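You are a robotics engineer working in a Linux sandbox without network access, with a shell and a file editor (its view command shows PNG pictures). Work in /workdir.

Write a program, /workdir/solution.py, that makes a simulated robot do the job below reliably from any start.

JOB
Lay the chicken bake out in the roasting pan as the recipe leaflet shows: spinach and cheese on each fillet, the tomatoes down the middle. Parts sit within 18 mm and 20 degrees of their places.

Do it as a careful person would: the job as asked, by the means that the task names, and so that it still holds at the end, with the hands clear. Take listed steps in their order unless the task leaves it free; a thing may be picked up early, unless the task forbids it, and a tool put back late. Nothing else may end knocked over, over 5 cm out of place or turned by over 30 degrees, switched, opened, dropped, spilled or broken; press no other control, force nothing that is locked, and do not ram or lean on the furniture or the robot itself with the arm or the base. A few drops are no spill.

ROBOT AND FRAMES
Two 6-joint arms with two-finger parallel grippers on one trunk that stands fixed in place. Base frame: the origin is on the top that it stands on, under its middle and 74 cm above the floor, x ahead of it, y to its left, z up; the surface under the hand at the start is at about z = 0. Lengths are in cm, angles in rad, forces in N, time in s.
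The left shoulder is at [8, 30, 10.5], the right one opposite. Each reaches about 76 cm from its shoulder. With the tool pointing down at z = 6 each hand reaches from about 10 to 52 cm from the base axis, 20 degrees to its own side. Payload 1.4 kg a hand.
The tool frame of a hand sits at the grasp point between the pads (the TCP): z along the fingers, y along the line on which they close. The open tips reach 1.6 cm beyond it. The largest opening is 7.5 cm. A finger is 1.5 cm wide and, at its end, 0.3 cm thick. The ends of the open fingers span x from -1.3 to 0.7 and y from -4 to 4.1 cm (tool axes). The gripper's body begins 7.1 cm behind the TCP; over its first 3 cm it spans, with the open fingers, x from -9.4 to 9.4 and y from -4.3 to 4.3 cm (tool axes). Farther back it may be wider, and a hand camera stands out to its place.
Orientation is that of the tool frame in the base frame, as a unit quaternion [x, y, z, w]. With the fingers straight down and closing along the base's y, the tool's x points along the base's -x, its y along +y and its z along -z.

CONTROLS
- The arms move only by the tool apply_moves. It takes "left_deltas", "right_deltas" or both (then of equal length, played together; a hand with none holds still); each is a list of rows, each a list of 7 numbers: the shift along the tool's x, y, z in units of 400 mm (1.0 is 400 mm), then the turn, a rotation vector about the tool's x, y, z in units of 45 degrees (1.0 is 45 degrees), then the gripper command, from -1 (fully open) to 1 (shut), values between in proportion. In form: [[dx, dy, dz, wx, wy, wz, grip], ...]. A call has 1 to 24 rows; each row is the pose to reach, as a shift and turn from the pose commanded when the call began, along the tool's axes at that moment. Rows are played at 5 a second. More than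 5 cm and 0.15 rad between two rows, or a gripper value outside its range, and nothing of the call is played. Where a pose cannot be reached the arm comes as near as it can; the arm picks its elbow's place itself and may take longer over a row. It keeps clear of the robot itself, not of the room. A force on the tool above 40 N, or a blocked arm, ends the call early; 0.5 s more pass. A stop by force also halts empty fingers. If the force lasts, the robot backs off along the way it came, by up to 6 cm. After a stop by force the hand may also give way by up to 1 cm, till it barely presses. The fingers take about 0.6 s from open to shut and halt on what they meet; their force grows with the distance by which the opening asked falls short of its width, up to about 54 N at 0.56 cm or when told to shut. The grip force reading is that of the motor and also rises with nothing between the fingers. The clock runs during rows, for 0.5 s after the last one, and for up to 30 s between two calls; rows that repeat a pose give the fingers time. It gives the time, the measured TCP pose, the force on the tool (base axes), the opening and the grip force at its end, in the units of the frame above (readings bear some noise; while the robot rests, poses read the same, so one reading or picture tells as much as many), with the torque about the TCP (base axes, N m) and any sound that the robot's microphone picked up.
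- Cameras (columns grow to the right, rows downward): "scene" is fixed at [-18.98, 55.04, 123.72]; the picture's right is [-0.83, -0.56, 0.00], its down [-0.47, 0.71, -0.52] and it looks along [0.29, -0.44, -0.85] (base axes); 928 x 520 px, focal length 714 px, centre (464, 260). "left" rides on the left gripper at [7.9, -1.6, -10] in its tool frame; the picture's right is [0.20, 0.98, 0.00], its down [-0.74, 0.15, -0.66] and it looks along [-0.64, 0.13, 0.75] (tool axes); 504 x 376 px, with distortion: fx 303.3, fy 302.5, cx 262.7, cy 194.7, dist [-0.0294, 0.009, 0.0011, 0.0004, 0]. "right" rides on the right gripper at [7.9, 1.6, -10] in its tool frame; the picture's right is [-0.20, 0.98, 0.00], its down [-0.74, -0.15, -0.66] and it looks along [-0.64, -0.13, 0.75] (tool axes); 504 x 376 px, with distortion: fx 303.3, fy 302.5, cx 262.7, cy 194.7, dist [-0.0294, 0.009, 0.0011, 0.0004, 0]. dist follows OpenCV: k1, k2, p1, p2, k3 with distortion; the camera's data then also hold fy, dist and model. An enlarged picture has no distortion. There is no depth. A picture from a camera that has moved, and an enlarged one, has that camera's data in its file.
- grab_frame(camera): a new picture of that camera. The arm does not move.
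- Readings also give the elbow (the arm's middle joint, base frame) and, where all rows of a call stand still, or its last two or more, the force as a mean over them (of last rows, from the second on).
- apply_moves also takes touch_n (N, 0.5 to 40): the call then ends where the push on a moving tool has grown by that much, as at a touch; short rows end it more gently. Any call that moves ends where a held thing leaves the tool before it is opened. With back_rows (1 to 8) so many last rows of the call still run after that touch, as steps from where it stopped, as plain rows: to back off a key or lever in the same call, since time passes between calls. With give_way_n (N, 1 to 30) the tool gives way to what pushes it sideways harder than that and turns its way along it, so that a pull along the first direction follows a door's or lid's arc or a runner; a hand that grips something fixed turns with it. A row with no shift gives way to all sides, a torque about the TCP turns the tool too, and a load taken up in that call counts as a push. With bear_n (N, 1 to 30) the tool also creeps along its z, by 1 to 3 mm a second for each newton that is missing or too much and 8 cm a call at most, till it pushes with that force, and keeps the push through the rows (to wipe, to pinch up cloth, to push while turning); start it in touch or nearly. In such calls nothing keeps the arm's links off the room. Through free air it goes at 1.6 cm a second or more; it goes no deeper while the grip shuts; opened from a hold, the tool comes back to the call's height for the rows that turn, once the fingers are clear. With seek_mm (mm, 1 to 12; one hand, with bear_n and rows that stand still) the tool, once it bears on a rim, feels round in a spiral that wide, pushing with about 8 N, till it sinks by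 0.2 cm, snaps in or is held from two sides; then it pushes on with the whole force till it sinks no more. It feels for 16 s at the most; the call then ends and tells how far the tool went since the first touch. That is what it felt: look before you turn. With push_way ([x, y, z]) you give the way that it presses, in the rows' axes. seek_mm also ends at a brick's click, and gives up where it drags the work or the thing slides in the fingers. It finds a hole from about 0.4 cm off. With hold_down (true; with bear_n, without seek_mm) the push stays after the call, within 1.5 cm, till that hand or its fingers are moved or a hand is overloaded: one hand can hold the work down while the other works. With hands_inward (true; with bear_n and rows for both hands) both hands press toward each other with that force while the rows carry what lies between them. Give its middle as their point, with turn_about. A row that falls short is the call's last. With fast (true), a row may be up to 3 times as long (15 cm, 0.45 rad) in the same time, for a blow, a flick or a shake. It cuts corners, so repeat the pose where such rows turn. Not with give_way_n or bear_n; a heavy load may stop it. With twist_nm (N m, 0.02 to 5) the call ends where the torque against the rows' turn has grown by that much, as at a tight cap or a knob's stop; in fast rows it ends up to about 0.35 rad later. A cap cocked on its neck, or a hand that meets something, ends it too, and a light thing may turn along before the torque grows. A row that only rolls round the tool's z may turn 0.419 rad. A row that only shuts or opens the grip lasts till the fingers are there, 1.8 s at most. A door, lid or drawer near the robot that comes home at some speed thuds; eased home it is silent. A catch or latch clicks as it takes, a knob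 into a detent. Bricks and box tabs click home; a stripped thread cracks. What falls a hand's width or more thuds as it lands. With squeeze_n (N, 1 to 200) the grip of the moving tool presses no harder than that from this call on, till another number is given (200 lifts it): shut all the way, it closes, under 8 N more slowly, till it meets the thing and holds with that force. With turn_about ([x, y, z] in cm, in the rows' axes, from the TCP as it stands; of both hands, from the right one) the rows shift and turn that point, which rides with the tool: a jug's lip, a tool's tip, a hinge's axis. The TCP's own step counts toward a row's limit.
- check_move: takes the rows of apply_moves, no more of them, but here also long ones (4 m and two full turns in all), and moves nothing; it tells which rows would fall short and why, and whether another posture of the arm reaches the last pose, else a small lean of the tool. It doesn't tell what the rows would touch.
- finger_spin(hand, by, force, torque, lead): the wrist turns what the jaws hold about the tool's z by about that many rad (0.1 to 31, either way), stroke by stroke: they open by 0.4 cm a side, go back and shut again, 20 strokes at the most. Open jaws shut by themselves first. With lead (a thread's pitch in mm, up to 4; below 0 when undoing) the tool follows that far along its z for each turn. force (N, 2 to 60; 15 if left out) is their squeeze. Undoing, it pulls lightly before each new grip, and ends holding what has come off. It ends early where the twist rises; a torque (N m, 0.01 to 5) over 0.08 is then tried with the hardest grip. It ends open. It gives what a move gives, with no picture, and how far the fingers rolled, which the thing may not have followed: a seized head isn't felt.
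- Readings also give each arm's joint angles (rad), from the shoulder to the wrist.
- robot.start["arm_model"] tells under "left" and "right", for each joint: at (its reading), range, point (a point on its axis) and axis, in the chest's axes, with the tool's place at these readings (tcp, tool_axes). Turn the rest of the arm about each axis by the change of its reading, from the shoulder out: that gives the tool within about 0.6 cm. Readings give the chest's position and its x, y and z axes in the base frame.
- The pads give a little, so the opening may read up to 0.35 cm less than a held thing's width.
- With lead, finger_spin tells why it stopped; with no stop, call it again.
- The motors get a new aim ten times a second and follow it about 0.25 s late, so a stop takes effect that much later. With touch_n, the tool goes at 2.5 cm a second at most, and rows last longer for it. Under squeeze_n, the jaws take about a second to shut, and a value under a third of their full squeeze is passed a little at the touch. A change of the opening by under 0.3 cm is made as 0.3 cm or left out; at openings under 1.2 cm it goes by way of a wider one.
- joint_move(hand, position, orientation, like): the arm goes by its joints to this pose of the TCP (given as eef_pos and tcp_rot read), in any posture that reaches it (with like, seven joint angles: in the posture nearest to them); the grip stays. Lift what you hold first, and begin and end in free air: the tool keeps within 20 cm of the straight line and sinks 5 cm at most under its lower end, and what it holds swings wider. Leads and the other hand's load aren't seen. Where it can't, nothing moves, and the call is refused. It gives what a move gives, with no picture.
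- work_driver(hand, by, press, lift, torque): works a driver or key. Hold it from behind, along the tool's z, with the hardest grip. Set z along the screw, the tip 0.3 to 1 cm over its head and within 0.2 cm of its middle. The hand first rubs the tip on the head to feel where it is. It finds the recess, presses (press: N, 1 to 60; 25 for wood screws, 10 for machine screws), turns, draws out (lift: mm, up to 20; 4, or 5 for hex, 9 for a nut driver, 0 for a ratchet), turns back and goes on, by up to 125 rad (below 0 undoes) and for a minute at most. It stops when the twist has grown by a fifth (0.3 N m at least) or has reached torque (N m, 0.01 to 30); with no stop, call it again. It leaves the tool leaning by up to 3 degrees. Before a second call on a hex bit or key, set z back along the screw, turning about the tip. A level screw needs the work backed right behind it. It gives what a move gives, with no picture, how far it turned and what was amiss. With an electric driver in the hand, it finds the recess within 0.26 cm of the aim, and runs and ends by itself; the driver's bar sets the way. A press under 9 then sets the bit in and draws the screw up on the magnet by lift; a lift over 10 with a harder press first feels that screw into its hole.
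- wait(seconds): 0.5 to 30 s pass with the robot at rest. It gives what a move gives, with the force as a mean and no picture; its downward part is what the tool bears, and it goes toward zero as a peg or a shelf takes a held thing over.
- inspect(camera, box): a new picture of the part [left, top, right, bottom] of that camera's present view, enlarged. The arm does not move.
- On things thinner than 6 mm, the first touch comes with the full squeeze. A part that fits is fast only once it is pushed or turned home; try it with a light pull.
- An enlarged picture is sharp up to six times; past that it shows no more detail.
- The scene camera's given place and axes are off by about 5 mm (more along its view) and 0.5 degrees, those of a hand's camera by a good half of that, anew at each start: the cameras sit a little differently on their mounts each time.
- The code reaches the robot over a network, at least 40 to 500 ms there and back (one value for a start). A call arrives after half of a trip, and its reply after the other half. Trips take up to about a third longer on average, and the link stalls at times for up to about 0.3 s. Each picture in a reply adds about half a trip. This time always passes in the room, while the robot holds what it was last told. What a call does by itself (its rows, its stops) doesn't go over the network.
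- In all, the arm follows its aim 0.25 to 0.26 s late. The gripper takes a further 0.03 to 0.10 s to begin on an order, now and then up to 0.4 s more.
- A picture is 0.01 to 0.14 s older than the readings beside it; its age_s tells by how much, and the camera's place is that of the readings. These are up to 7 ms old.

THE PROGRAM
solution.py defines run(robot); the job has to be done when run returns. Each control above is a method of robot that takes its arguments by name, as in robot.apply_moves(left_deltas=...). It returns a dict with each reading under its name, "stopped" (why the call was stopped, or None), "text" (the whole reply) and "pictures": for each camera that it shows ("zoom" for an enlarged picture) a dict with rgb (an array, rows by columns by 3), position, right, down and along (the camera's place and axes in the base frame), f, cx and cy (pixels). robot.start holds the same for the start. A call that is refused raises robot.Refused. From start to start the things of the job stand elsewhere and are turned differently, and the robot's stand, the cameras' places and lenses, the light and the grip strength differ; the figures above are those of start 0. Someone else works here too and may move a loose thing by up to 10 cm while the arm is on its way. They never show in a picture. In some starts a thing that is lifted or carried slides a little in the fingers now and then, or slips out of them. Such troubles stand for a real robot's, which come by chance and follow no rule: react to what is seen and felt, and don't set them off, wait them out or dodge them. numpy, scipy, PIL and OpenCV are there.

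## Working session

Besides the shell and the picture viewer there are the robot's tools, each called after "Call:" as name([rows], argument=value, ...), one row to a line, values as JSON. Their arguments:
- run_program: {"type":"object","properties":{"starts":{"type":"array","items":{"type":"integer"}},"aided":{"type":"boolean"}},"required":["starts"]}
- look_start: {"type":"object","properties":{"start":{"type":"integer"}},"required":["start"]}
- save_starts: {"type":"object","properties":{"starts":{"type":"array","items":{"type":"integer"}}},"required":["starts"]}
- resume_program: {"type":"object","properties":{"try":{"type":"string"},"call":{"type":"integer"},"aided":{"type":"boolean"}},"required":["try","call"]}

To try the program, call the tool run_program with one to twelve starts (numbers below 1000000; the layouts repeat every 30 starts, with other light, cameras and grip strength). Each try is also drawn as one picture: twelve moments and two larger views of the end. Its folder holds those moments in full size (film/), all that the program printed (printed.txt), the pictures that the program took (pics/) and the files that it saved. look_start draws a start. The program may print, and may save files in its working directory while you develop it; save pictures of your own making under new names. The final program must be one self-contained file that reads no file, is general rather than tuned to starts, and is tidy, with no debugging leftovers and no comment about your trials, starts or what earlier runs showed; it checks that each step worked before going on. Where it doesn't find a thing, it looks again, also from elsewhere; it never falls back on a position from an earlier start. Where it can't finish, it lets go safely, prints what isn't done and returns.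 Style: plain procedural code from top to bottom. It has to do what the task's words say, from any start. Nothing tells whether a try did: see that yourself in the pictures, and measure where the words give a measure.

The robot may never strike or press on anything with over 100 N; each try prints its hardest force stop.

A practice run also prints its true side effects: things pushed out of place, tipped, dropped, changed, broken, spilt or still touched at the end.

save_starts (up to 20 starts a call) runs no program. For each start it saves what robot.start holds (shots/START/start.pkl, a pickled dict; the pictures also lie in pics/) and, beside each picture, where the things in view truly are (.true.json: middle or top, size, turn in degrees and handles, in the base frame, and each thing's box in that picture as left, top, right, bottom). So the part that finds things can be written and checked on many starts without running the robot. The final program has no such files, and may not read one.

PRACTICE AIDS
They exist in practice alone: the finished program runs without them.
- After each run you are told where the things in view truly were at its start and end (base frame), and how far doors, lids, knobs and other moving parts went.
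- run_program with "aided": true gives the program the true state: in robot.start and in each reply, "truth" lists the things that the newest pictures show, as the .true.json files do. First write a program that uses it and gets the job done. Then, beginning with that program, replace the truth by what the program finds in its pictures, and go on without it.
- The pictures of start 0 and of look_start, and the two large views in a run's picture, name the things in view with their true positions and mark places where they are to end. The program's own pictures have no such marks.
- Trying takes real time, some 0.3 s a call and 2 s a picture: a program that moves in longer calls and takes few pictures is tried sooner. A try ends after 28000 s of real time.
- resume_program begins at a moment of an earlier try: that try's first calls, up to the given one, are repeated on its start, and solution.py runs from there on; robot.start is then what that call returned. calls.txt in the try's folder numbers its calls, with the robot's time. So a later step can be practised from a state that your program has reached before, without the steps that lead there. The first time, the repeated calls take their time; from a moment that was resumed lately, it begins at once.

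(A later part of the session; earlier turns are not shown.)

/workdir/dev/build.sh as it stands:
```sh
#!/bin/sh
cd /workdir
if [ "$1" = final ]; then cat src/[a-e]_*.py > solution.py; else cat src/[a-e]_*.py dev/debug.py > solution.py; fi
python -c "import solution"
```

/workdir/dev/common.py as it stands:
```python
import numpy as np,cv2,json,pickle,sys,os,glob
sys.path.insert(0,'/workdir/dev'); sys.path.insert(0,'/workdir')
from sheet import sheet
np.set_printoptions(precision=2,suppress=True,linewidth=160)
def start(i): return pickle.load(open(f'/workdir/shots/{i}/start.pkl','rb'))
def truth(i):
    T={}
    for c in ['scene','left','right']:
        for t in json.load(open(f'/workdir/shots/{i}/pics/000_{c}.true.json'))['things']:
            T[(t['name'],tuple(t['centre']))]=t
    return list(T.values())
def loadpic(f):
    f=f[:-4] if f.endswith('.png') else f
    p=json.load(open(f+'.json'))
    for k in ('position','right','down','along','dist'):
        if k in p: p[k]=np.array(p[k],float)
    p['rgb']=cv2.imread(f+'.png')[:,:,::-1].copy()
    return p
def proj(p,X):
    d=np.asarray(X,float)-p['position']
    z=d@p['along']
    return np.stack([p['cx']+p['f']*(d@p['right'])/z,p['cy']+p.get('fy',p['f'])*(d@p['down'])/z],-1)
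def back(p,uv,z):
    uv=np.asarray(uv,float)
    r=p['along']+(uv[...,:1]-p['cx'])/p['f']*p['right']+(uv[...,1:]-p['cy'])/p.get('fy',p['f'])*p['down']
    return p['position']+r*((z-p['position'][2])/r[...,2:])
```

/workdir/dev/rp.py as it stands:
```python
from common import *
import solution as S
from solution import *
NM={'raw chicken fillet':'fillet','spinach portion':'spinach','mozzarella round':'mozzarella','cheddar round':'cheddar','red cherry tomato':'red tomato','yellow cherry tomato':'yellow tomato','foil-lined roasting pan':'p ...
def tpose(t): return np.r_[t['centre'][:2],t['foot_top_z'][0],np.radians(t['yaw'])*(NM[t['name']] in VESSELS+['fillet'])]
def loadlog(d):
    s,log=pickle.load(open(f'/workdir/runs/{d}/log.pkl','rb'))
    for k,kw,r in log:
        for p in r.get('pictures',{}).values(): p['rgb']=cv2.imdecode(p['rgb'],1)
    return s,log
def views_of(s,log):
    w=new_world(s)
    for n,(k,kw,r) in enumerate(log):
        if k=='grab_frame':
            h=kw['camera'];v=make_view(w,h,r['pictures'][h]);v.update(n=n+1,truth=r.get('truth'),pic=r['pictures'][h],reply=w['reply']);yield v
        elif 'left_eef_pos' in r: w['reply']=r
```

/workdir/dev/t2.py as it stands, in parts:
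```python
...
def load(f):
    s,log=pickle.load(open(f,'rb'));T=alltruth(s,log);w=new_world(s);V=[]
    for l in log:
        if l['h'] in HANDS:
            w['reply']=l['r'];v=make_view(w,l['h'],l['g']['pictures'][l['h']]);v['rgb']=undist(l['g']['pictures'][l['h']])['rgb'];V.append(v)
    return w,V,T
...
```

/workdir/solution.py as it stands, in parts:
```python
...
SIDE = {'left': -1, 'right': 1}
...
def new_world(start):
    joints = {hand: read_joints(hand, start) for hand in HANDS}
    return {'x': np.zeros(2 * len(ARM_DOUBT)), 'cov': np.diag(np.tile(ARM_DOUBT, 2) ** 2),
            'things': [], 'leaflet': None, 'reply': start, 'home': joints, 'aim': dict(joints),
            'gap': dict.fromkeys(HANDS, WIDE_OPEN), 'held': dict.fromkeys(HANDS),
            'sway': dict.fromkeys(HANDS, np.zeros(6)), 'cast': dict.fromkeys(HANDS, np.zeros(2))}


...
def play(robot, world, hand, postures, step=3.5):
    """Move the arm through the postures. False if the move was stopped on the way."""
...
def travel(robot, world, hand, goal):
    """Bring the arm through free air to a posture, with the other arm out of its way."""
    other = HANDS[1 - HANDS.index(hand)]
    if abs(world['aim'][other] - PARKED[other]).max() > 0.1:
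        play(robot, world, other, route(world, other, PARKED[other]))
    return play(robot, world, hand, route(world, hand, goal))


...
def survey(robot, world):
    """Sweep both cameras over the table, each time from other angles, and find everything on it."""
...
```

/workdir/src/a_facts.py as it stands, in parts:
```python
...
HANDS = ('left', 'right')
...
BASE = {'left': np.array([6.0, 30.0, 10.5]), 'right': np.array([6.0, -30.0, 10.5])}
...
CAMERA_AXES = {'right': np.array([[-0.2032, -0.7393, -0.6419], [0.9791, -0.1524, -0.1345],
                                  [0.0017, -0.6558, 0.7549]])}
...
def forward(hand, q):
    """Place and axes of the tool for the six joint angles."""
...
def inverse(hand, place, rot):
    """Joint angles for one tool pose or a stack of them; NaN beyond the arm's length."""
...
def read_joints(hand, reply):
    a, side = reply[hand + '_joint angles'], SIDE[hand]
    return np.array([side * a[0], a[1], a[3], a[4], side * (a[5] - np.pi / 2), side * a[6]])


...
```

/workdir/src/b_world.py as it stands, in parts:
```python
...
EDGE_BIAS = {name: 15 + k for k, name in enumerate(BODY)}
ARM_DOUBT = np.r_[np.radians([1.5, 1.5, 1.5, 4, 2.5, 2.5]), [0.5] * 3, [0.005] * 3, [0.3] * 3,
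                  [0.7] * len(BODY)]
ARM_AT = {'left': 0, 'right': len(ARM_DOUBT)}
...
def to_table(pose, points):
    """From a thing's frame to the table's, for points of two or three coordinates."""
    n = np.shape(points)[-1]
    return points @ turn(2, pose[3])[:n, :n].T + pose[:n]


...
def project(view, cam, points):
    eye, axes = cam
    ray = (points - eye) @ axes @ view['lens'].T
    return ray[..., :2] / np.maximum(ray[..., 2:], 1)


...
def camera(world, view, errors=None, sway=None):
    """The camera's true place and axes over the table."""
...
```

View /workdir/dev/o.png

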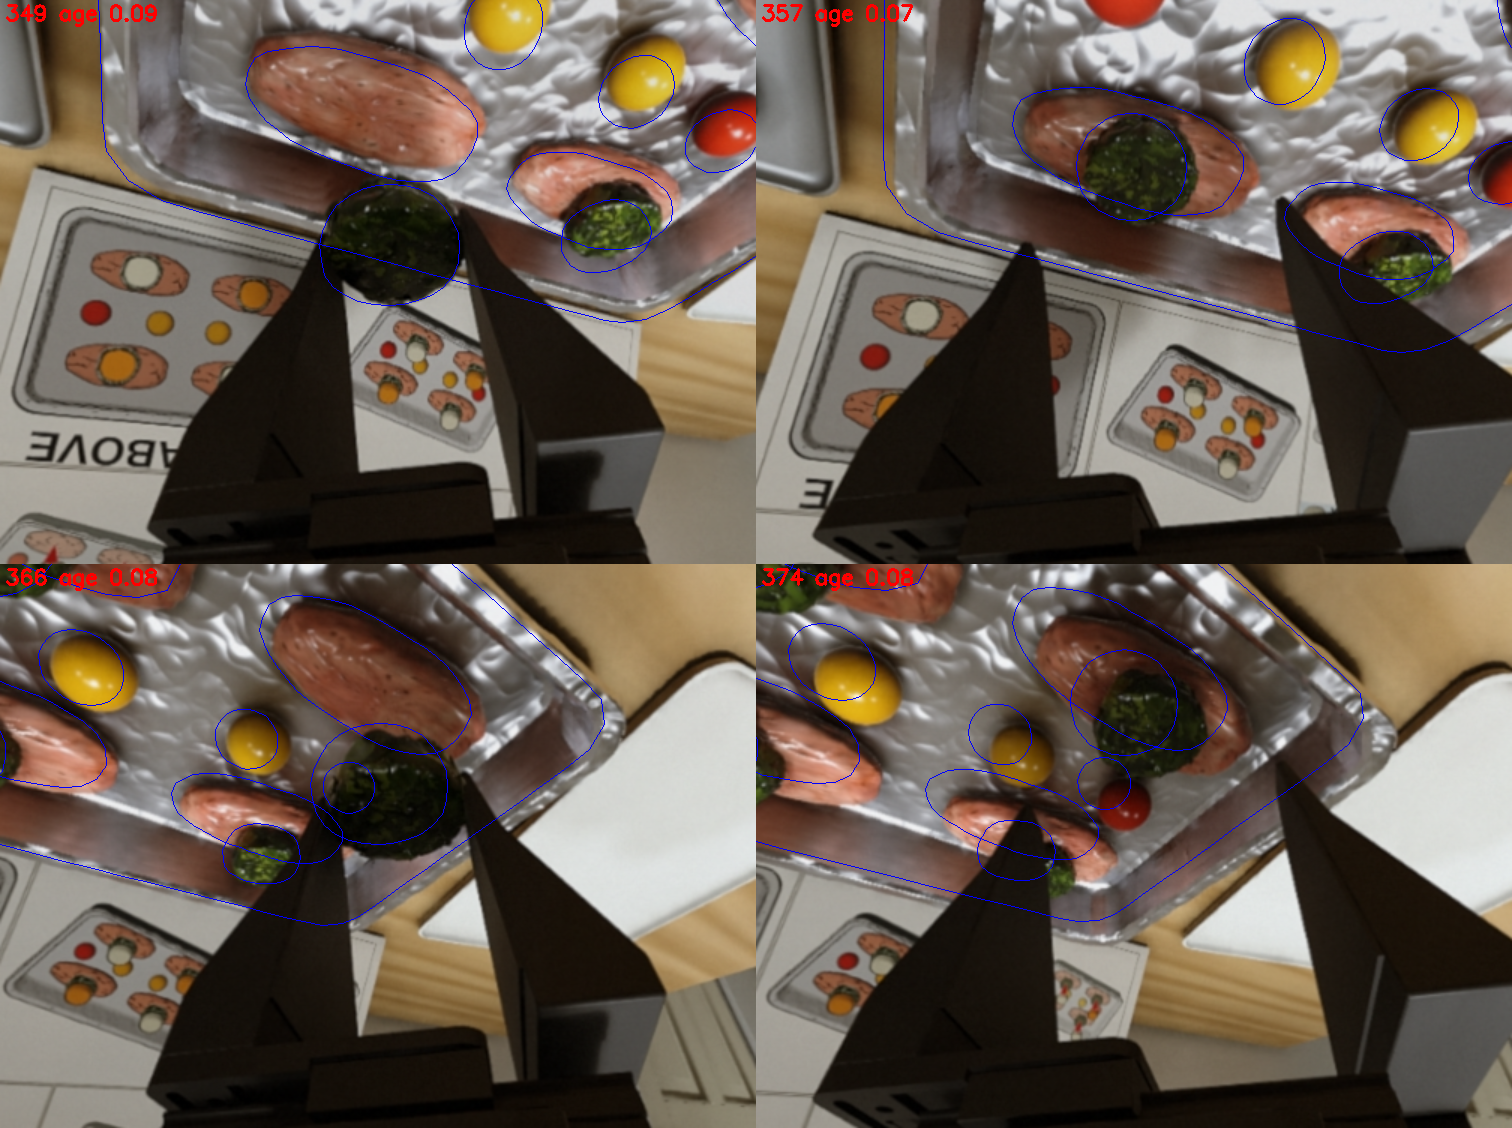

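```bash
cd /workdir && cat > dev/t15.py <<'E'
from rp import *
from scipy.optimize import least_squares
x0,home,out=pickle.load(open(f'dev/cam_{sys.argv[1]}.pkl','rb'));s,log=loadlog(sys.argv[1])
def jac(h,q):
    t,R=forward(h,q);J=np.zeros((6,6))
    for j in range(6):
        d=np.eye(6)[j]*1e-5;t2,R2=forward(h,q+d);J[:3,j]=(t2-t)/1e-5/100;J[3:,j]=Rotation.from_matrix(R2@R.T).as_rotvec()/1e-5
    return J
# commanded joint paths
cmd={h:[(0,home[h])] for h in HANDS}
for n,(k,kw,r) in enumerate(log):
    if k=='apply_moves':
        for h in HANDS:
            if h+'_deltas' in kw:
                t,R=forward(h,cmd[h][-1][1])
                for row in kw[h+'_deltas']:
                    cmd[h].append((n+1,inverse(h,t+R@np.array(row[:3])*40,R@Rotation.from_rotvec(np.array(row[3:6])*np.pi/4).as_matrix())))
def lastdir(h,n,width=0.01):
    Q=[q for m,q in cmd[h] if m<n];d=np.zeros(6)
    for a,b in zip(Q,Q[1:]): d=np.clip(d+(b-a)/width,-1,1)
    return d,Q[-1]
def grav(h,q):
    t,R=forward(h,q);com=t+R@[-3.5,0,-10]-BASE[h];rad=np.array([np.cos(q[0]),np.sin(q[0]),0]);rc=com@rad
    r1=2;r2=r1+26.4*np.sin(q[1]);r3=r2+25.22*np.sin(q[1]+q[2]-.24)
    t3=(rc-r3);t2=(rc-r2)+1.0*(r3-r2)*.8;t1=(rc-r1)+1.0*((r3-r2)*.8+r2-r1)+.8*(r2-r1)
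    return np.array([t1/100,t2/50,t3/10,np.sin(q[4])])
def tau(h,n,q):
    r=[r for k,kw,r in log[:n] if k=='apply_moves'][-1]
    return jac(h,q).T@np.r_[r[h+'_wrist_force'],r[h+'_ft_torque']]
for h in HANDS:
    O=[o for o in out if o[1]==h and sum(len(f[2]) for f in o[5])>30]
    if len(sys.argv)>2:
        for o in O:
            if o[0]>70 and not 178<o[0]<250 and o[0]<420:
                d,c=lastdir(h,o[0]);print(o[0],'dir',d.round(1),'lag',np.degrees(c-o[2]).round(1),'tau',tau(h,o[0],o[2]),'g',grav(h,o[2]))
    D=[(o[2],grav(h,o[2]),lastdir(h,o[0])[0],tau(h,o[0],o[2]),lastdir(h,o[0])[1]-o[2],np.vstack([to_table(f[1],f[2]) for f in o[5]]),np.vstack([f[3] for f in o[5]]),np.vstack([f[4] for f in o[5]]),np.concatenate([[EDGE_BIAS[f[0]]]*len(f[2]) for f in o[5]]),{'lens':o[6],'hand':h,'q':o[2]}) for o in O]
    w={'home':home};n=24;print(h,len(D))
    for mode in ('','g','b','t','l','gb','gt','gl'):
        def res(x):
            R=[]
            for q,g,d,t,l,X,E,N,B,v in D:
                sw=np.zeros(6)
                if 'g' in mode: sw[1:5]+=x[n:n+4]*(g-G0)
                if 'b' in mode: sw+=x[n+4:n+10]*d
                if 't' in mode: sw+=x[n+4:n+10]*t*[1,1,1,3,3,3]
                if 'l' in mode: sw+=x[n+4:n+10]*l*100
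                R.append(((project(v,camera(w,v,x[:n],sw),X)-E)*N).sum(1)+x[B])
            return R
        G0=grav(h,home[h]);sd=np.r_[ARM_DOUBT,[.03]*4,[.01]*6]
        r=least_squares(lambda x:np.r_[np.concatenate(res(x))/3,x/sd],np.r_[x0[ARM_AT[h]:ARM_AT[h]+n],np.zeros(10)],loss='soft_l1',f_scale=.4,x_scale=sd,max_nfev=12);x=r.x;R=res(x)
        m=np.array([np.mean(abs(a)) for a in R]);k=np.array([o[0]>70 and not 178<o[0]<250 and o[0]<420 for o in O])
        print(' %4s'%mode,'survey %.2f work %.2f worst %.1f'%(np.median(m[~k]),np.median(m[k]),m.max()),np.degrees(x[:6]).round(1),*([np.degrees(x[n:n+4]).round(1)] if 'g' in mode else []),np.degrees(x[n+4:n+10]).round(2))
        print('       ',[(o[0],round(a,1)) for o,a in zip(O,m.tolist()) if a>2])
E
timeout 550 python dev/t15.py 008_start16 v
```

```text
72 dir [-1.  1.  1. -1.  1.  1.] lag [-0.2  0.1  0.1 -0.8  0.5  0.4] tau [ 0.13 -0.33 -0.34  0.08 -0.08 -0.01] g [ 0.4   0.88 -0.05  0.04]
88 dir [ 1.  -1.   1.  -1.   0.4 -1. ] lag [ 0.4 -0.5  0.3 -0.5  0.5 -0. ] tau [-0.1  -0.36 -1.31 -0.76  0.05  0.  ] g [ 0.37  0.89 -0.05  0.04]
104 dir [-1.   1.  -1.   1.   1.  -0.4] lag [-0.  -0.1  0.6  0.1  0.3 -0.5] tau [-0.03  1.24  2.05  1.56  0.06 -0.15] g [ 0.96  0.9  -0.    0.04]
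106 dir [ 1. -1.  1. -1.  1. -1.] lag [ 0.2  0.3 -0.5 -0.4  0.6 -0.2] tau [-0.09 -0.23 -1.52 -1.26 -0.03  0.08] g [0.7  0.92 0.08 0.05]
124 dir [-0.3 -1.   1.   0.5  0.   0.9] lag [ 0.2  0.8 -2.1  0.8 -0.2  0.3] tau [ 0.26 -1.01 -2.05 -2.26 -0.15  0.3 ] g [1.06 0.91 0.18 0.11]
158 dir [-0.9 -1.  -1.   1.   0.4 -1. ] lag [ 0.  -0.2 -0.   0.2  0.1 -0.1] tau [ 0.2   0.8   1.29  0.58 -0.05 -0.07] g [ 0.67  0.9  -0.01  0.04]
305 dir [-1.  1. -1.  1.  1. -1.] lag [ 0.7 -1.   2.6 -0.9  0.4  0.3] tau [-0.72  0.95  1.7   1.86 -0.05  0.41] g [1.09 0.92 0.27 0.21]
313 dir [ 1. -1.  1.  1. -1.  1.] lag [ 0.1 -0.  -0.5  0.2 -0.7  0.7] tau [-0.41  0.59  0.49  0.1   0.35 -0.11] g [ 0.93  0.89 -0.05 -0.1 ]
322 dir [-1.  -1.  -1.   1.  -0.1 -1. ] lag [ 0.3 -0.6  0.6 -0.3 -0.2  0. ] tau [-0.1   0.66  0.43  0.02  0.13  0.03] g [ 0.93  0.89 -0.06 -0.11]
379 dir [-1.   1.  -1.   0.7  1.  -1. ] lag [ 0.2 -0.6  1.2 -0.2 -0.3 -0.2] tau [ 0.16  0.57  1.14  0.94 -0.07  0.11] g [0.95 0.92 0.1  0.02]
388 dir [-1.  -1.   1.   0.5 -1.  -1. ] lag [ 0.2 -0.3 -0.2  0.  -0.2 -0.4] tau [ 0.64 -0.63 -1.72 -1.53 -0.13 -0.1 ] g [ 0.93  0.92  0.08 -0.01]
395 dir [-1.  -1.  -0.4  1.  -0.7 -1. ] lag [ 0.  -0.3  0.2 -0.  -0.2 -0.2] tau [-0.34  0.84  1.3   0.89  0.07  0.15] g [ 0.93  0.92  0.09 -0.01]
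left 42
      survey 0.96 work 1.46 worst 2.9 [-0.9  0.7  0.2  2.1 -2.2  0.8] [0. 0. 0. 0. 0. 0.]
        [(124, 2.9), (305, 2.1), (427, 2.1)]
    g survey 0.92 work 1.33 worst 2.6 [-0.9  0.4  0.7  1.7 -2.2  0.9] [0.5 4.2 0.2 0.2] [0. 0. 0. 0. 0. 0.]
        [(124, 2.6)]
    b survey 0.90 work 1.39 worst 2.6 [-1.   0.7  0.1  2.2 -2.2  0.8] [-0.05  0.03  0.04  0.01 -0.03 -0.05]
        [(124, 2.6), (305, 2.3), (427, 2.2)]
    t survey 0.90 work 1.45 worst 2.4 [-0.9  0.7 -0.1  2.4 -2.2  0.8] [-0.03  0.04 -0.08  0.01  0.14  0.03]
        [(124, 2.4), (305, 2.3), (427, 2.0)]
    l survey 0.91 work 1.44 worst 3.0 [-0.9  0.7  0.2  2.1 -2.2  0.8] [-0.01  0.09  0.06  0.09  0.01 -0.07]
        [(124, 3.0), (305, 2.4), (388, 2.1), (427, 2.0)]
   gb survey 0.90 work 1.42 worst 2.2 [-0.9  0.5  0.6  1.9 -2.1  0.9] [0.5 4.8 0.2 0.9] [-0.05  0.01  0.05 -0.07 -0.07 -0.03]
        [(427, 2.2)]
   gt survey 0.84 work 1.39 worst 1.9 [-0.9  0.3  0.8  1.7 -2.2  0.9] [0.7 3.5 0.4 0.3] [-0.02 -0.11 -0.03 -0.    0.13  0.03]
        []
   gl survey 0.88 work 1.35 worst 2.0 [-0.8  0.3  1.   1.6 -2.2  0.9] [0.8 3.1 0.4 0.2] [-0.02  0.15  0.07  0.14 -0.05  0.01]
        [(427, 2.0)]
161 dir [ 1.  1.  1. -1.  1.  1.] lag [ 0.2  0.5 -0.2 -0.5  0.6  0.7] tau [ 0.07 -0.46 -0.32  0.21 -0.04 -0.07] g [0.4  0.94 0.23 0.03]
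251 dir [ 1.  1. -1.  1. -0.  1.] lag [-0.1 -0.1  0.5  0.1  0.5  0.4] tau [-0.14  0.37  1.58  1.3   0.07 -0.09] g [ 0.84  0.84 -0.34 -0.02]
259 dir [ 1.  1. -1.  0.  1. -1.] lag [-0.1  0.5  0.1 -0.3  0.5 -0.5] tau [-0.55  0.55  1.21  1.1  -0.02  0.22] g [ 0.98  0.9  -0.03  0.08]
266 dir [ 1.  -1.   1.  -1.   0.6  1. ] lag [-0.2 -0.2 -0.6  0.4  0.4  0.5] tau [ 0.6  -0.49 -1.85 -1.89 -0.03 -0.41] g [ 0.99  0.9  -0.02  0.08]
269 dir [-1.  1. -1.  1. -1.  1.] lag [-0.3  0.6 -1.   0.2 -0.5  0.5] tau [-0.09  0.48  0.98  0.87  0.07 -0.08] g [ 0.95  0.88 -0.1   0.02]
278 dir [ 1. -1.  1. -1.  1.  1.] lag [-0.2  0.5 -0.6  0.7  0.4  0.4] tau [-0.05  0.22  0.74  0.76  0.04 -0.17] g [ 0.97  0.88 -0.07  0.03]
285 dir [ 1.  -1.   1.  -1.   0.2  1. ] lag [-0.3 -0.4  0.  -0.1  0.   0.3] tau [ 0.09  0.66  0.03 -0.47 -0.02 -0.01] g [ 0.97  0.88 -0.09  0.04]
287 dir [-1. -1.  1. -1. -1. -1.] lag [ 0.1  0.5 -0.7 -0.1 -0.6 -0.4] tau [ 0.01 -0.31 -1.17 -0.6   0.06  0.02] g [ 0.4   0.84 -0.25  0.01]
294 dir [ 1.   1.  -1.   1.  -0.7  1. ] lag [-0.3 -0.6  1.3 -0.1  0.2  0.1] tau [ 0.35  0.6   1.67  1.45 -0.06 -0.13] g [ 0.93  0.87 -0.19 -0.  ]
301 dir [ 0.9 -1.   1.   0.  -1.   0.5] lag [-0.3  0.1 -0.4  0.   0.   0.1] tau [-0.27 -0.5  -1.98 -1.86  0.06  0.02] g [ 0.92  0.86 -0.2  -0.  ]
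326 dir [ 1.  1. -1.  1. -1. -1.] lag [-0.3  0.4 -0.1 -0.5  0.4 -0. ] tau [-0.04  0.14  1.02  0.87 -0.01 -0.  ] g [ 0.69  0.85 -0.25 -0.01]
333 dir [ 1.  1. -1.  1. -1.  1.] lag [-0.4 -0.6  1.4 -0.1  0.   0.3] tau [-0.18  0.    0.24  0.25  0.08 -0.05] g [ 0.87  0.87 -0.17 -0.  ]
340 dir [ 0.8 -1.   0.5  1.  -1.   0.6] lag [-0.2 -0.5  0.6 -0.1 -0.   0.1] tau [-0.08  0.86  0.53 -0.12 -0.    0.01] g [ 0.86  0.87 -0.17 -0.  ]
342 dir [-1. -1.  1. -1. -1. -1.] lag [-0.3 -0.5  1.1 -1.3 -0.6 -0.6] tau [-0.07 -0.12 -1.35 -1.17  0.06 -0.01] g [ 0.75  0.9  -0.03 -0.05]
349 dir [ 1.  1. -1.  1.  1.  1.] lag [-0.5 -1.1  2.6 -0.7  0.4  0.2] tau [ 0.14 -0.46 -0.4  -0.22 -0.1  -0.06] g [ 1.    0.88  0.06 -0.01]
357 dir [ 0.8 -1.   1.   0.9 -0.1  0.7] lag [-0.2 -0.6 -0.4  0.6 -0.2  0. ] tau [-0.33  0.85  0.07 -0.57  0.16 -0.06] g [1.   0.88 0.01 0.  ]
359 dir [-1.  1. -1. -1. -1. -1.] lag [-0.3 -0.4  0.9 -0.9 -0.6 -0.8] tau [ 0.    1.04  2.27  1.92 -0.    0.21] g [ 0.93  0.9  -0.01 -0.05]
366 dir [ 1.  1. -1.  1.  1.  1.] lag [-0.1 -0.4  1.2 -0.4  0.4  0.5] tau [-0.13  1.78  2.49  2.06  0.01 -0.07] g [1.   0.9  0.1  0.01]
374 dir [ 0.9 -1.   1.  -1.   0.   0.5] lag [-0.4 -0.9  1.5 -0.4 -0.1 -0. ] tau [ 0.2   1.05  1.81  1.7  -0.04 -0.03] g [1.   0.9  0.11 0.02]
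407 dir [ 1.  1. -1.  1. -1. -1.] lag [-0.2 -0.5  2.  -0.7 -0.4 -0.7] tau [-0.26  1.3   2.23  1.89  0.11  0.  ] g [ 1.01  0.99  0.49 -0.02]
right 53
      survey 1.01 work 2.06 worst 9.9 [ 0.1  1.5 -0.4 -7.1 -0.8  1.6] [0. 0. 0. 0. 0. 0.]
        [(217, 2.4), (223, 2.3), (285, 2.7), (287, 2.3), (301, 2.4), (326, 2.1), (340, 2.1), (342, 2.4), (349, 7.9), (357, 2.2), (366, 2.2), (374, 9.9), (407, 2.5), (487, 2.0)]
    g survey 1.03 work 1.79 worst 9.0 [ 0.1  1.9 -2.2 -5.3 -0.9  1.5] [-0.7  1.3 -1.8  2.1] [0. 0. 0. 0. 0. 0.]
        [(42, 2.0), (221, 2.1), (223, 2.1), (285, 2.1), (287, 3.6), (301, 2.1), (342, 2.3), (349, 8.7), (374, 9.0), (407, 2.2), (487, 2.2)]
    b survey 1.00 work 1.91 worst 8.8 [ 0.1  1.4 -1.  -6.5 -0.8  1.6] [ 0.02 -0.07  0.01 -0.09 -0.12 -0.01]
        [(217, 2.5), (219, 2.1), (223, 2.8), (259, 2.0), (285, 2.7), (301, 2.2), (342, 3.0), (349, 7.0), (366, 3.0), (374, 8.8), (487, 2.1)]
    t survey 1.00 work 2.27 worst 8.6 [ 0.1  0.8  0.  -7.1 -0.8  1.5] [ 0.1   0.59 -0.23  0.09 -0.03 -0.07]
        [(223, 2.3), (266, 3.6), (278, 2.3), (285, 2.3), (301, 2.8), (340, 2.2), (342, 2.4), (349, 4.2), (357, 2.2), (359, 2.7), (366, 2.5), (374, 8.6), (407, 3.4)]
    l survey 1.08 work 1.80 worst 10.1 [ 0.2  1.4 -0.4 -7.  -0.9  1.6] [ 0.1  -0.03 -0.05  0.   -0.03 -0.11]
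        [(285, 2.4), (301, 2.3), (326, 2.2), (342, 2.0), (349, 6.9), (366, 2.5), (374, 10.1), (407, 2.1), (487, 2.1)]
   gb survey 1.01 work 1.87 worst 8.3 [ 0.   1.5 -1.8 -5.5 -0.9  1.4] [-0.3  2.  -1.5  1. ] [ 0.04 -0.1   0.03 -0.02 -0.07  0.06]
        [(223, 2.6), (285, 2.3), (287, 2.3), (294, 2.2), (301, 2.2), (342, 3.1), (349, 7.5), (366, 2.2), (374, 8.3), (487, 2.1)]
   gt survey 0.99 work 2.08 worst 8.1 [ 0.1  1.2 -1.5 -5.7 -0.8  1.4] [-0.5  1.  -1.1  0.8] [ 0.11  0.53 -0.24  0.1  -0.04 -0.12]
        [(223, 2.2), (266, 3.4), (278, 2.1), (285, 2.1), (301, 2.4), (340, 2.1), (342, 2.3), (349, 5.4), (359, 2.4), (366, 2.3), (374, 8.1), (407, 2.7), (487, 2.0)]
   gl survey 1.07 work 1.74 worst 9.5 [ 0.2  1.6 -1.9 -5.5 -0.9  1.5] [-0.3  1.7 -1.2  0.6] [ 0.05 -0.02 -0.05 -0.01 -0.06 -0.08]
        [(285, 2.1), (287, 3.0), (301, 2.1), (349, 7.5), (374, 9.5), (487, 2.2)]
```

```bash
cd /workdir && cat > dev/t16.py <<'E'
from rp import *
s,log=loadlog('008_start16')
print(log[348][2].keys()); print(log[348][2]['text']); print(log[347][2]['text'])
last=None
for n,(k,kw,r) in enumerate(log):
    if k=='apply_moves': last=r
    if k=='grab_frame' and n>70 and not 178<n<250 and n<420:
        h=kw['camera'];p=r['pictures'][h];q=read_joints(h,last);t,R=forward(h,q)
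        A=np.c_[p['right'],p['down'],p['along']];Rq=Rotation.from_quat(last[h+'_tcp_rot']).as_matrix()
        print(n+1,h,'pic-FK',np.degrees(Rotation.from_matrix(A@(R@CAMERA_AXES[h]).T).as_rotvec()),'quat-FK',np.degrees(Rotation.from_matrix(Rq@R.T).as_rotvec()),'pos-FK',np.array(last[h+'_eef_pos'])-t,'age',p['age_s'],r.get('time_s'),last['time_s'])
E
python dev/t16.py
```

```text
dict_keys(['stopped', 'text', 'taken', 'truth', 'pictures'])
taken
time_s: 653.8
left_eef_pos: [19.77, 51.25, 17.55]
left_tcp_rot: [-0.473, 0.873, 0.06, 0.103]
left_wrist_force: [-0.2, -0.2, 1.0]
left_mean force: [0.09, -0.13, 0.18]
left_ft_torque: [-0.01, 0.04, -0.03]
left_finger_gap: 7.46
left_grasp_force: 0.0
left_joint angles: [-0.991, -0.103, 0.0, 1.709, 1.3, 1.578, 0.002]
left_elbow: [5.61, 29.4, 36.81]
right_eef_pos: [42.66, -4.87, 10.48]
right_tcp_rot: [-0.325, 0.944, 0.02, 0.048]
right_wrist_force: [0.6, 0.6, 1.0]
right_mean force: [-1.52, -0.42, -0.1]
right_ft_torque: [0.07, 0.01, 0.07]
right_finger_gap: 3.89
right_grasp_force: 5.9
right_joint angles: [0.602, 0.869, 0.0, 0.649, 1.518, 1.559, -0.061]
right_elbow: [24.3, -17.49, 27.59]
right joints allow a turn about the tool's z of: [2.094, -2.094]
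chest position: [-0.0, 0.01, 10.5]
chest axes: [[1.0, 0.0, 0.0], [0.0, 1.0, 0.0], [0.0, 0.0, 1.0]]
72 left pic-FK [-0.   -0.15 -0.08] quat-FK [ 0.06 -0.1   0.01] pos-FK [0.05 0.04 0.02] age 0.078 None 120.4
79 left pic-FK [-0.11  0.18 -0.11] quat-FK [-0.02  0.1  -0.08] pos-FK [ 0.   -0.   -0.01] age 0.078 None 136.2
86 left pic-FK [-0.12  0.07 -0.05] quat-FK [-0.05 -0.07  0.01] pos-FK [ 0.04 -0.01  0.04] age 0.079 None 147.6
88 left pic-FK [-0.14 -0.1  -0.02] quat-FK [-0.02 -0.13 -0.02] pos-FK [ 0.02 -0.01  0.03] age 0.096 None 152.7
95 left pic-FK [-0.14  0.09 -0.05] quat-FK [-0.07  0.01  0.03] pos-FK [0.05 0.   0.01] age 0.094 None 168.2
104 left pic-FK [ 0.05  0.26 -0.  ] quat-FK [-0.    0.01 -0.04] pos-FK [-0.04 -0.   -0.02] age 0.098 None 182.0
106 left pic-FK [-0.06 -0.04 -0.05] quat-FK [ 0.02 -0.08 -0.04] pos-FK [ 0.03  0.04 -0.02] age 0.07 None 187.3
115 left pic-FK [-0.03  0.16 -0.19] quat-FK [ 0.02 -0.01 -0.1 ] pos-FK [-0.03 -0.03 -0.05] age 0.078 None 206.4
124 left pic-FK [-0.14  0.05 -0.06] quat-FK [-0.06 -0.02 -0.03] pos-FK [ 0.06 -0.02  0.01] age 0.079 None 220.5
126 left pic-FK [-0.1  -0.06 -0.07] quat-FK [-0.12 -0.   -0.09] pos-FK [ 0.02 -0.05  0.  ] age 0.088 None 226.0
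133 left pic-FK [0.1  0.01 0.04] quat-FK [0.08 0.01 0.  ] pos-FK [-0.03  0.04  0.01] age 0.094 None 241.8
140 left pic-FK [ 0.02 -0.07 -0.02] quat-FK [-0.06 -0.06 -0.05] pos-FK [0.02 0.01 0.02] age 0.1 None 253.0
143 left pic-FK [-0.17 -0.01 -0.06] quat-FK [-0.01 -0.16  0.06] pos-FK [ 0.04 -0.01  0.01] age 0.093 None 261.4
150 left pic-FK [-0.09  0.14 -0.05] quat-FK [ 0.01 -0.02  0.07] pos-FK [ 0.01 -0.01 -0.  ] age 0.097 None 276.3
158 left pic-FK [-0.16  0.19 -0.04] quat-FK [-0.07 -0.03 -0.01] pos-FK [-0.03 -0.    0.01] age 0.074 None 288.6
161 right pic-FK [-0.03 -0.02  0.02] quat-FK [-0.02  0.03  0.11] pos-FK [ 0.01  0.01 -0.  ] age 0.091 None 298.1
168 right pic-FK [ 0.05  0.06 -0.02] quat-FK [-0.07  0.01  0.01] pos-FK [-0.01  0.01 -0.01] age 0.078 None 314.3
177 right pic-FK [-0.01  0.05  0.01] quat-FK [-0.02  0.02 -0.02] pos-FK [ 0.04 -0.03  0.03] age 0.089 None 328.4
251 right pic-FK [ 0.03  0.05 -0.04] quat-FK [ 0.08  0.12 -0.02] pos-FK [-0.01 -0.01  0.01] age 0.087 None 454.2
259 right pic-FK [-0.06  0.22 -0.06] quat-FK [-0.03  0.04  0.01] pos-FK [ 0.    0.   -0.01] age 0.076 None 472.6
266 right pic-FK [-0.1   0.18  0.06] quat-FK [-0.12  0.01  0.09] pos-FK [-0.03  0.04 -0.05] age 0.094 None 483.9
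269 right pic-FK [-0.   -0.04 -0.05] quat-FK [-0.06 -0.03 -0.08] pos-FK [-0.01 -0.05  0.02] age 0.089 None 492.2
278 right pic-FK [ 0.08 -0.02 -0.01] quat-FK [ 0.02 -0.02  0.05] pos-FK [-0.01  0.03  0.01] age 0.1 None 509.8
285 right pic-FK [ 0.18 -0.01 -0.05] quat-FK [-0.01 -0.02  0.03] pos-FK [ 0.03  0.04 -0.01] age 0.074 None 520.9
287 right pic-FK [ 0.03 -0.04 -0.06] quat-FK [ 0.03  0.03 -0.09] pos-FK [ 0.01 -0.03  0.04] age 0.096 None 525.3
294 right pic-FK [0.11 0.02 0.04] quat-FK [ 0.05 -0.04 -0.01] pos-FK [0.02 0.05 0.03] age 0.069 None 540.1
301 right pic-FK [ 0.14 -0.03 -0.06] quat-FK [ 0.04 -0.05 -0.01] pos-FK [ 0.04 -0.    0.01] age 0.076 None 551.4
305 left pic-FK [-0.01 -0.04  0.08] quat-FK [ 0.01 -0.08  0.04] pos-FK [0.03 0.01 0.08] age 0.092 None 566.3
313 left pic-FK [-0.11  0.13 -0.09] quat-FK [ 0.04 -0.03 -0.01] pos-FK [-0.02  0.    0.06] age 0.094 None 585.3
322 left pic-FK [-0.15  0.14 -0.11] quat-FK [-0.04 -0.04 -0.04] pos-FK [-0.02 -0.06  0.  ] age 0.081 None 599.3
326 right pic-FK [ 0.11 -0.01 -0.06] quat-FK [-0.02 -0.04 -0.05] pos-FK [ 0.02 -0.01  0.01] age 0.082 None 611.3
333 right pic-FK [ 0.01  0.13 -0.12] quat-FK [-0.04  0.13  0.03] pos-FK [ 0.02 -0.02 -0.03] age 0.083 None 625.2
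340 right pic-FK [ 0.07  0.02 -0.04] quat-FK [-0.08 -0.09  0.04] pos-FK [ 0.03 -0.01  0.01] age 0.08 None 636.6
342 right pic-FK [ 0.08  0.04 -0.02] quat-FK [-0.04  0.01  0.02] pos-FK [-0.02 -0.01  0.01] age 0.086 None 640.0
349 right pic-FK [ 0.08  0.17 -0.01] quat-FK [-0.02  0.15 -0.02] pos-FK [-0.03  0.01  0.01] age 0.09 None 653.8
357 right pic-FK [ 0.22 -0.25  0.1 ] quat-FK [-0.1  -0.04  0.13] pos-FK [-0.02  0.02  0.05] age 0.075 None 666.5
359 right pic-FK [ 0.1   0.1  -0.04] quat-FK [ 0.06 -0.02 -0.07] pos-FK [-0.01 -0.01 -0.04] age 0.084 None 670.0
366 right pic-FK [ 0.02  0.11 -0.03] quat-FK [-0.02  0.06  0.01] pos-FK [-0.03 -0.02  0.04] age 0.082 None 685.4
374 right pic-FK [-0.02  0.22  0.02] quat-FK [-0.03  0.07 -0.01] pos-FK [ 0.   -0.03 -0.05] age 0.078 None 698.5
379 left pic-FK [-0.1   0.06 -0.01] quat-FK [0.06 0.05 0.11] pos-FK [0.01 0.04 0.01] age 0.079 None 714.3
388 left pic-FK [-0.06  0.06 -0.01] quat-FK [0.06 0.1  0.03] pos-FK [-0.04  0.    0.  ] age 0.095 None 731.3
395 left pic-FK [-0.1  -0.04 -0.08] quat-FK [-0.01 -0.05 -0.03] pos-FK [ 0.02 -0.01 -0.  ] age 0.089 None 742.4
399 right pic-FK [0.06 0.02 0.01] quat-FK [0.   0.06 0.02] pos-FK [-0.02  0.01 -0.03] age 0.082 None 754.3
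407 right pic-FK [ 0.13  0.09 -0.  ] quat-FK [0.02 0.01 0.01] pos-FK [-0.    0.02  0.01] age 0.071 None 770.9
416 right pic-FK [-0.3   0.46  0.09] quat-FK [0.14 0.03 0.04] pos-FK [0.01 0.03 0.04] age 0.073 None 785.3
```

```bash
cd /workdir && cat > dev/exp5.py <<'E'

def _run(robot):
    world = new_world(robot.start); world.update(surveys=0, stale=True)
    survey(robot, world)
    rng = np.random.default_rng(0)
    for hand in ('right', 'left'):
        for base in ([0.1,0.87,0.65,1.46,0,0.05], [0.1,0.6,1.1,1.42,0,0.8]):
            base = np.array(base) * [SIDE[hand],1,1,1,1,1]
            if hand == 'left': base[0] = 0.15
            travel(robot, world, hand, base)
            for k in range(14):
                d = np.zeros(6)
                if k < 10: d[k // 2] = 0.06 * (1 - 2 * (k % 2))
                else: d = rng.uniform(-.06, .06, 6)
                play(robot, world, hand, [base + d]); play(robot, world, hand, [base])
                robot.grab_frame(camera=hand)
                if k >= 8:
                    world['reply'] = robot.wait(seconds=1.0); robot.grab_frame(camera=hand)
E
dev/build.sh && cat dev/exp5.py >> solution.py
```

```text
(no output)
```

Call:
run_program(starts=[16], aided=true)

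```text
start 16: the program ran to its end; ended at 357 s after 291 calls; force stops 0; side effects: none; picture: runs/009_start16/film.png
truly, at the start (base frame, cm): foil-lined roasting pan middle [37.3, 3.0, 2.0], turned -90.0 degrees; raw chicken fillet middle [40.0, 39.4, 1.5], turned 8.0 degrees; spinach portion middle [47.3, -20.3, 1.2], turned -90.0 degrees; mozzarella round middle [47.3, -27.7, 1.2], turned -90.0 degrees; red cherry tomato middle [33.8, -33.8, 1.7], turned -6.0 degrees; raw chicken fillet middle [41.9, 30.6, 1.5], turned -164.0 degrees; spinach portion middle [40.6, -20.3, 1.2], turned -40.0 degrees; cheddar round middle [33.9, -27.7, 1.2], turned -90.0 degrees; yellow cherry tomato middle [47.3, -34.7, 1.7], turned -90.0 degrees; spinach portion middle [33.9, -20.3, 1.2], turned 10.0 degrees; cheddar round middle [17.1, -25.9, 0.8], turned 132.0 degrees; yellow cherry tomato middle [38.6, -33.4, 1.7], turned -164.0 degrees; raw chicken fillet middle [26.4, 27.1, 1.5], turned -2.0 degrees; spinach portion middle [27.2, -20.3, 1.2], turned 60.0 degrees; mozzarella round middle [40.6, -27.7, 1.2], turned -90.0 degrees; red cherry tomato middle [25.1, -33.4, 1.7], turned -125.0 degrees
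truly, at the end (base frame, cm): foil-lined roasting pan middle [37.3, 3.0, 2.0], turned -90.0 degrees; raw chicken fillet middle [40.0, 39.4, 1.5], turned 8.0 degrees; spinach portion middle [47.3, -20.3, 1.2], turned -90.0 degrees; mozzarella round middle [47.3, -27.7, 1.2], turned -90.0 degrees; red cherry tomato middle [33.8, -33.8, 1.7], turned -6.0 degrees; raw chicken fillet middle [41.9, 30.6, 1.5], turned -164.0 degrees; spinach portion middle [40.6, -20.3, 1.2], turned -40.0 degrees; cheddar round middle [33.9, -27.7, 1.2], turned -90.0 degrees; yellow cherry tomato middle [47.3, -34.7, 1.7], turned -90.0 degrees; raw chicken fillet middle [26.7, 36.5, 1.5], turned 16.0 degrees; spinach portion middle [33.9, -20.3, 1.2], turned 10.0 degrees; cheddar round middle [17.1, -25.9, 0.8], turned 132.0 degrees; yellow cherry tomato middle [38.6, -33.4, 1.7], turned -164.0 degrees; raw chicken fillet middle [26.4, 27.1, 1.5], turned -2.0 degrees; spinach portion middle [27.2, -20.3, 1.2], turned 60.0 degrees; mozzarella round middle [40.6, -27.7, 1.2], turned -90.0 degrees
SURVEY call 70 pan 37.2 3.1 0.0 -90 (15/0); fille 34.2 33.6 -0.0 -78 (15/0); toppi 37.2 -27.5 -0.0 -90 (14/0); fille 26.3 27.2 0.4 -2 (8/0); fille 39.9 39.4 0.4 8 (9/0); fille 26.6 36.5 0.4 16 (6/0); fille 41.8 30.7 0.4 -163 (10/0); red t 33.8 -33.9 0.4 (8/0); red t 25.1 -33.5 0.4 (4/0); yello 47.3 -34.7 0.4 (7/0); yello 38.6 -33.5 0.4 (6/0); spina 33.8 -20.4 0.4 (9/0); spina 40.5 -20.4 0.4 (7/0); spina 47.2 -20.3 0.4 (9/0); spina 27.2 -20.5 0.4 (8/0); mozza 40.5 -27.7 0.4 (7/0); mozza 47.2 -27.7 0.4 (8/0); chedd 33.9 -27.8 0.4 (6/0); chedd 17.0 -26.0 0.0 (6/0) leaflet [53.25  4.75  0.    0.  ] [-1.4 -0.6 -0.2  2.9 -2.7  0.6] [ 0.7  0.2  0.2 -7.2  0.   1.8]
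calls 291 cpu 20
```

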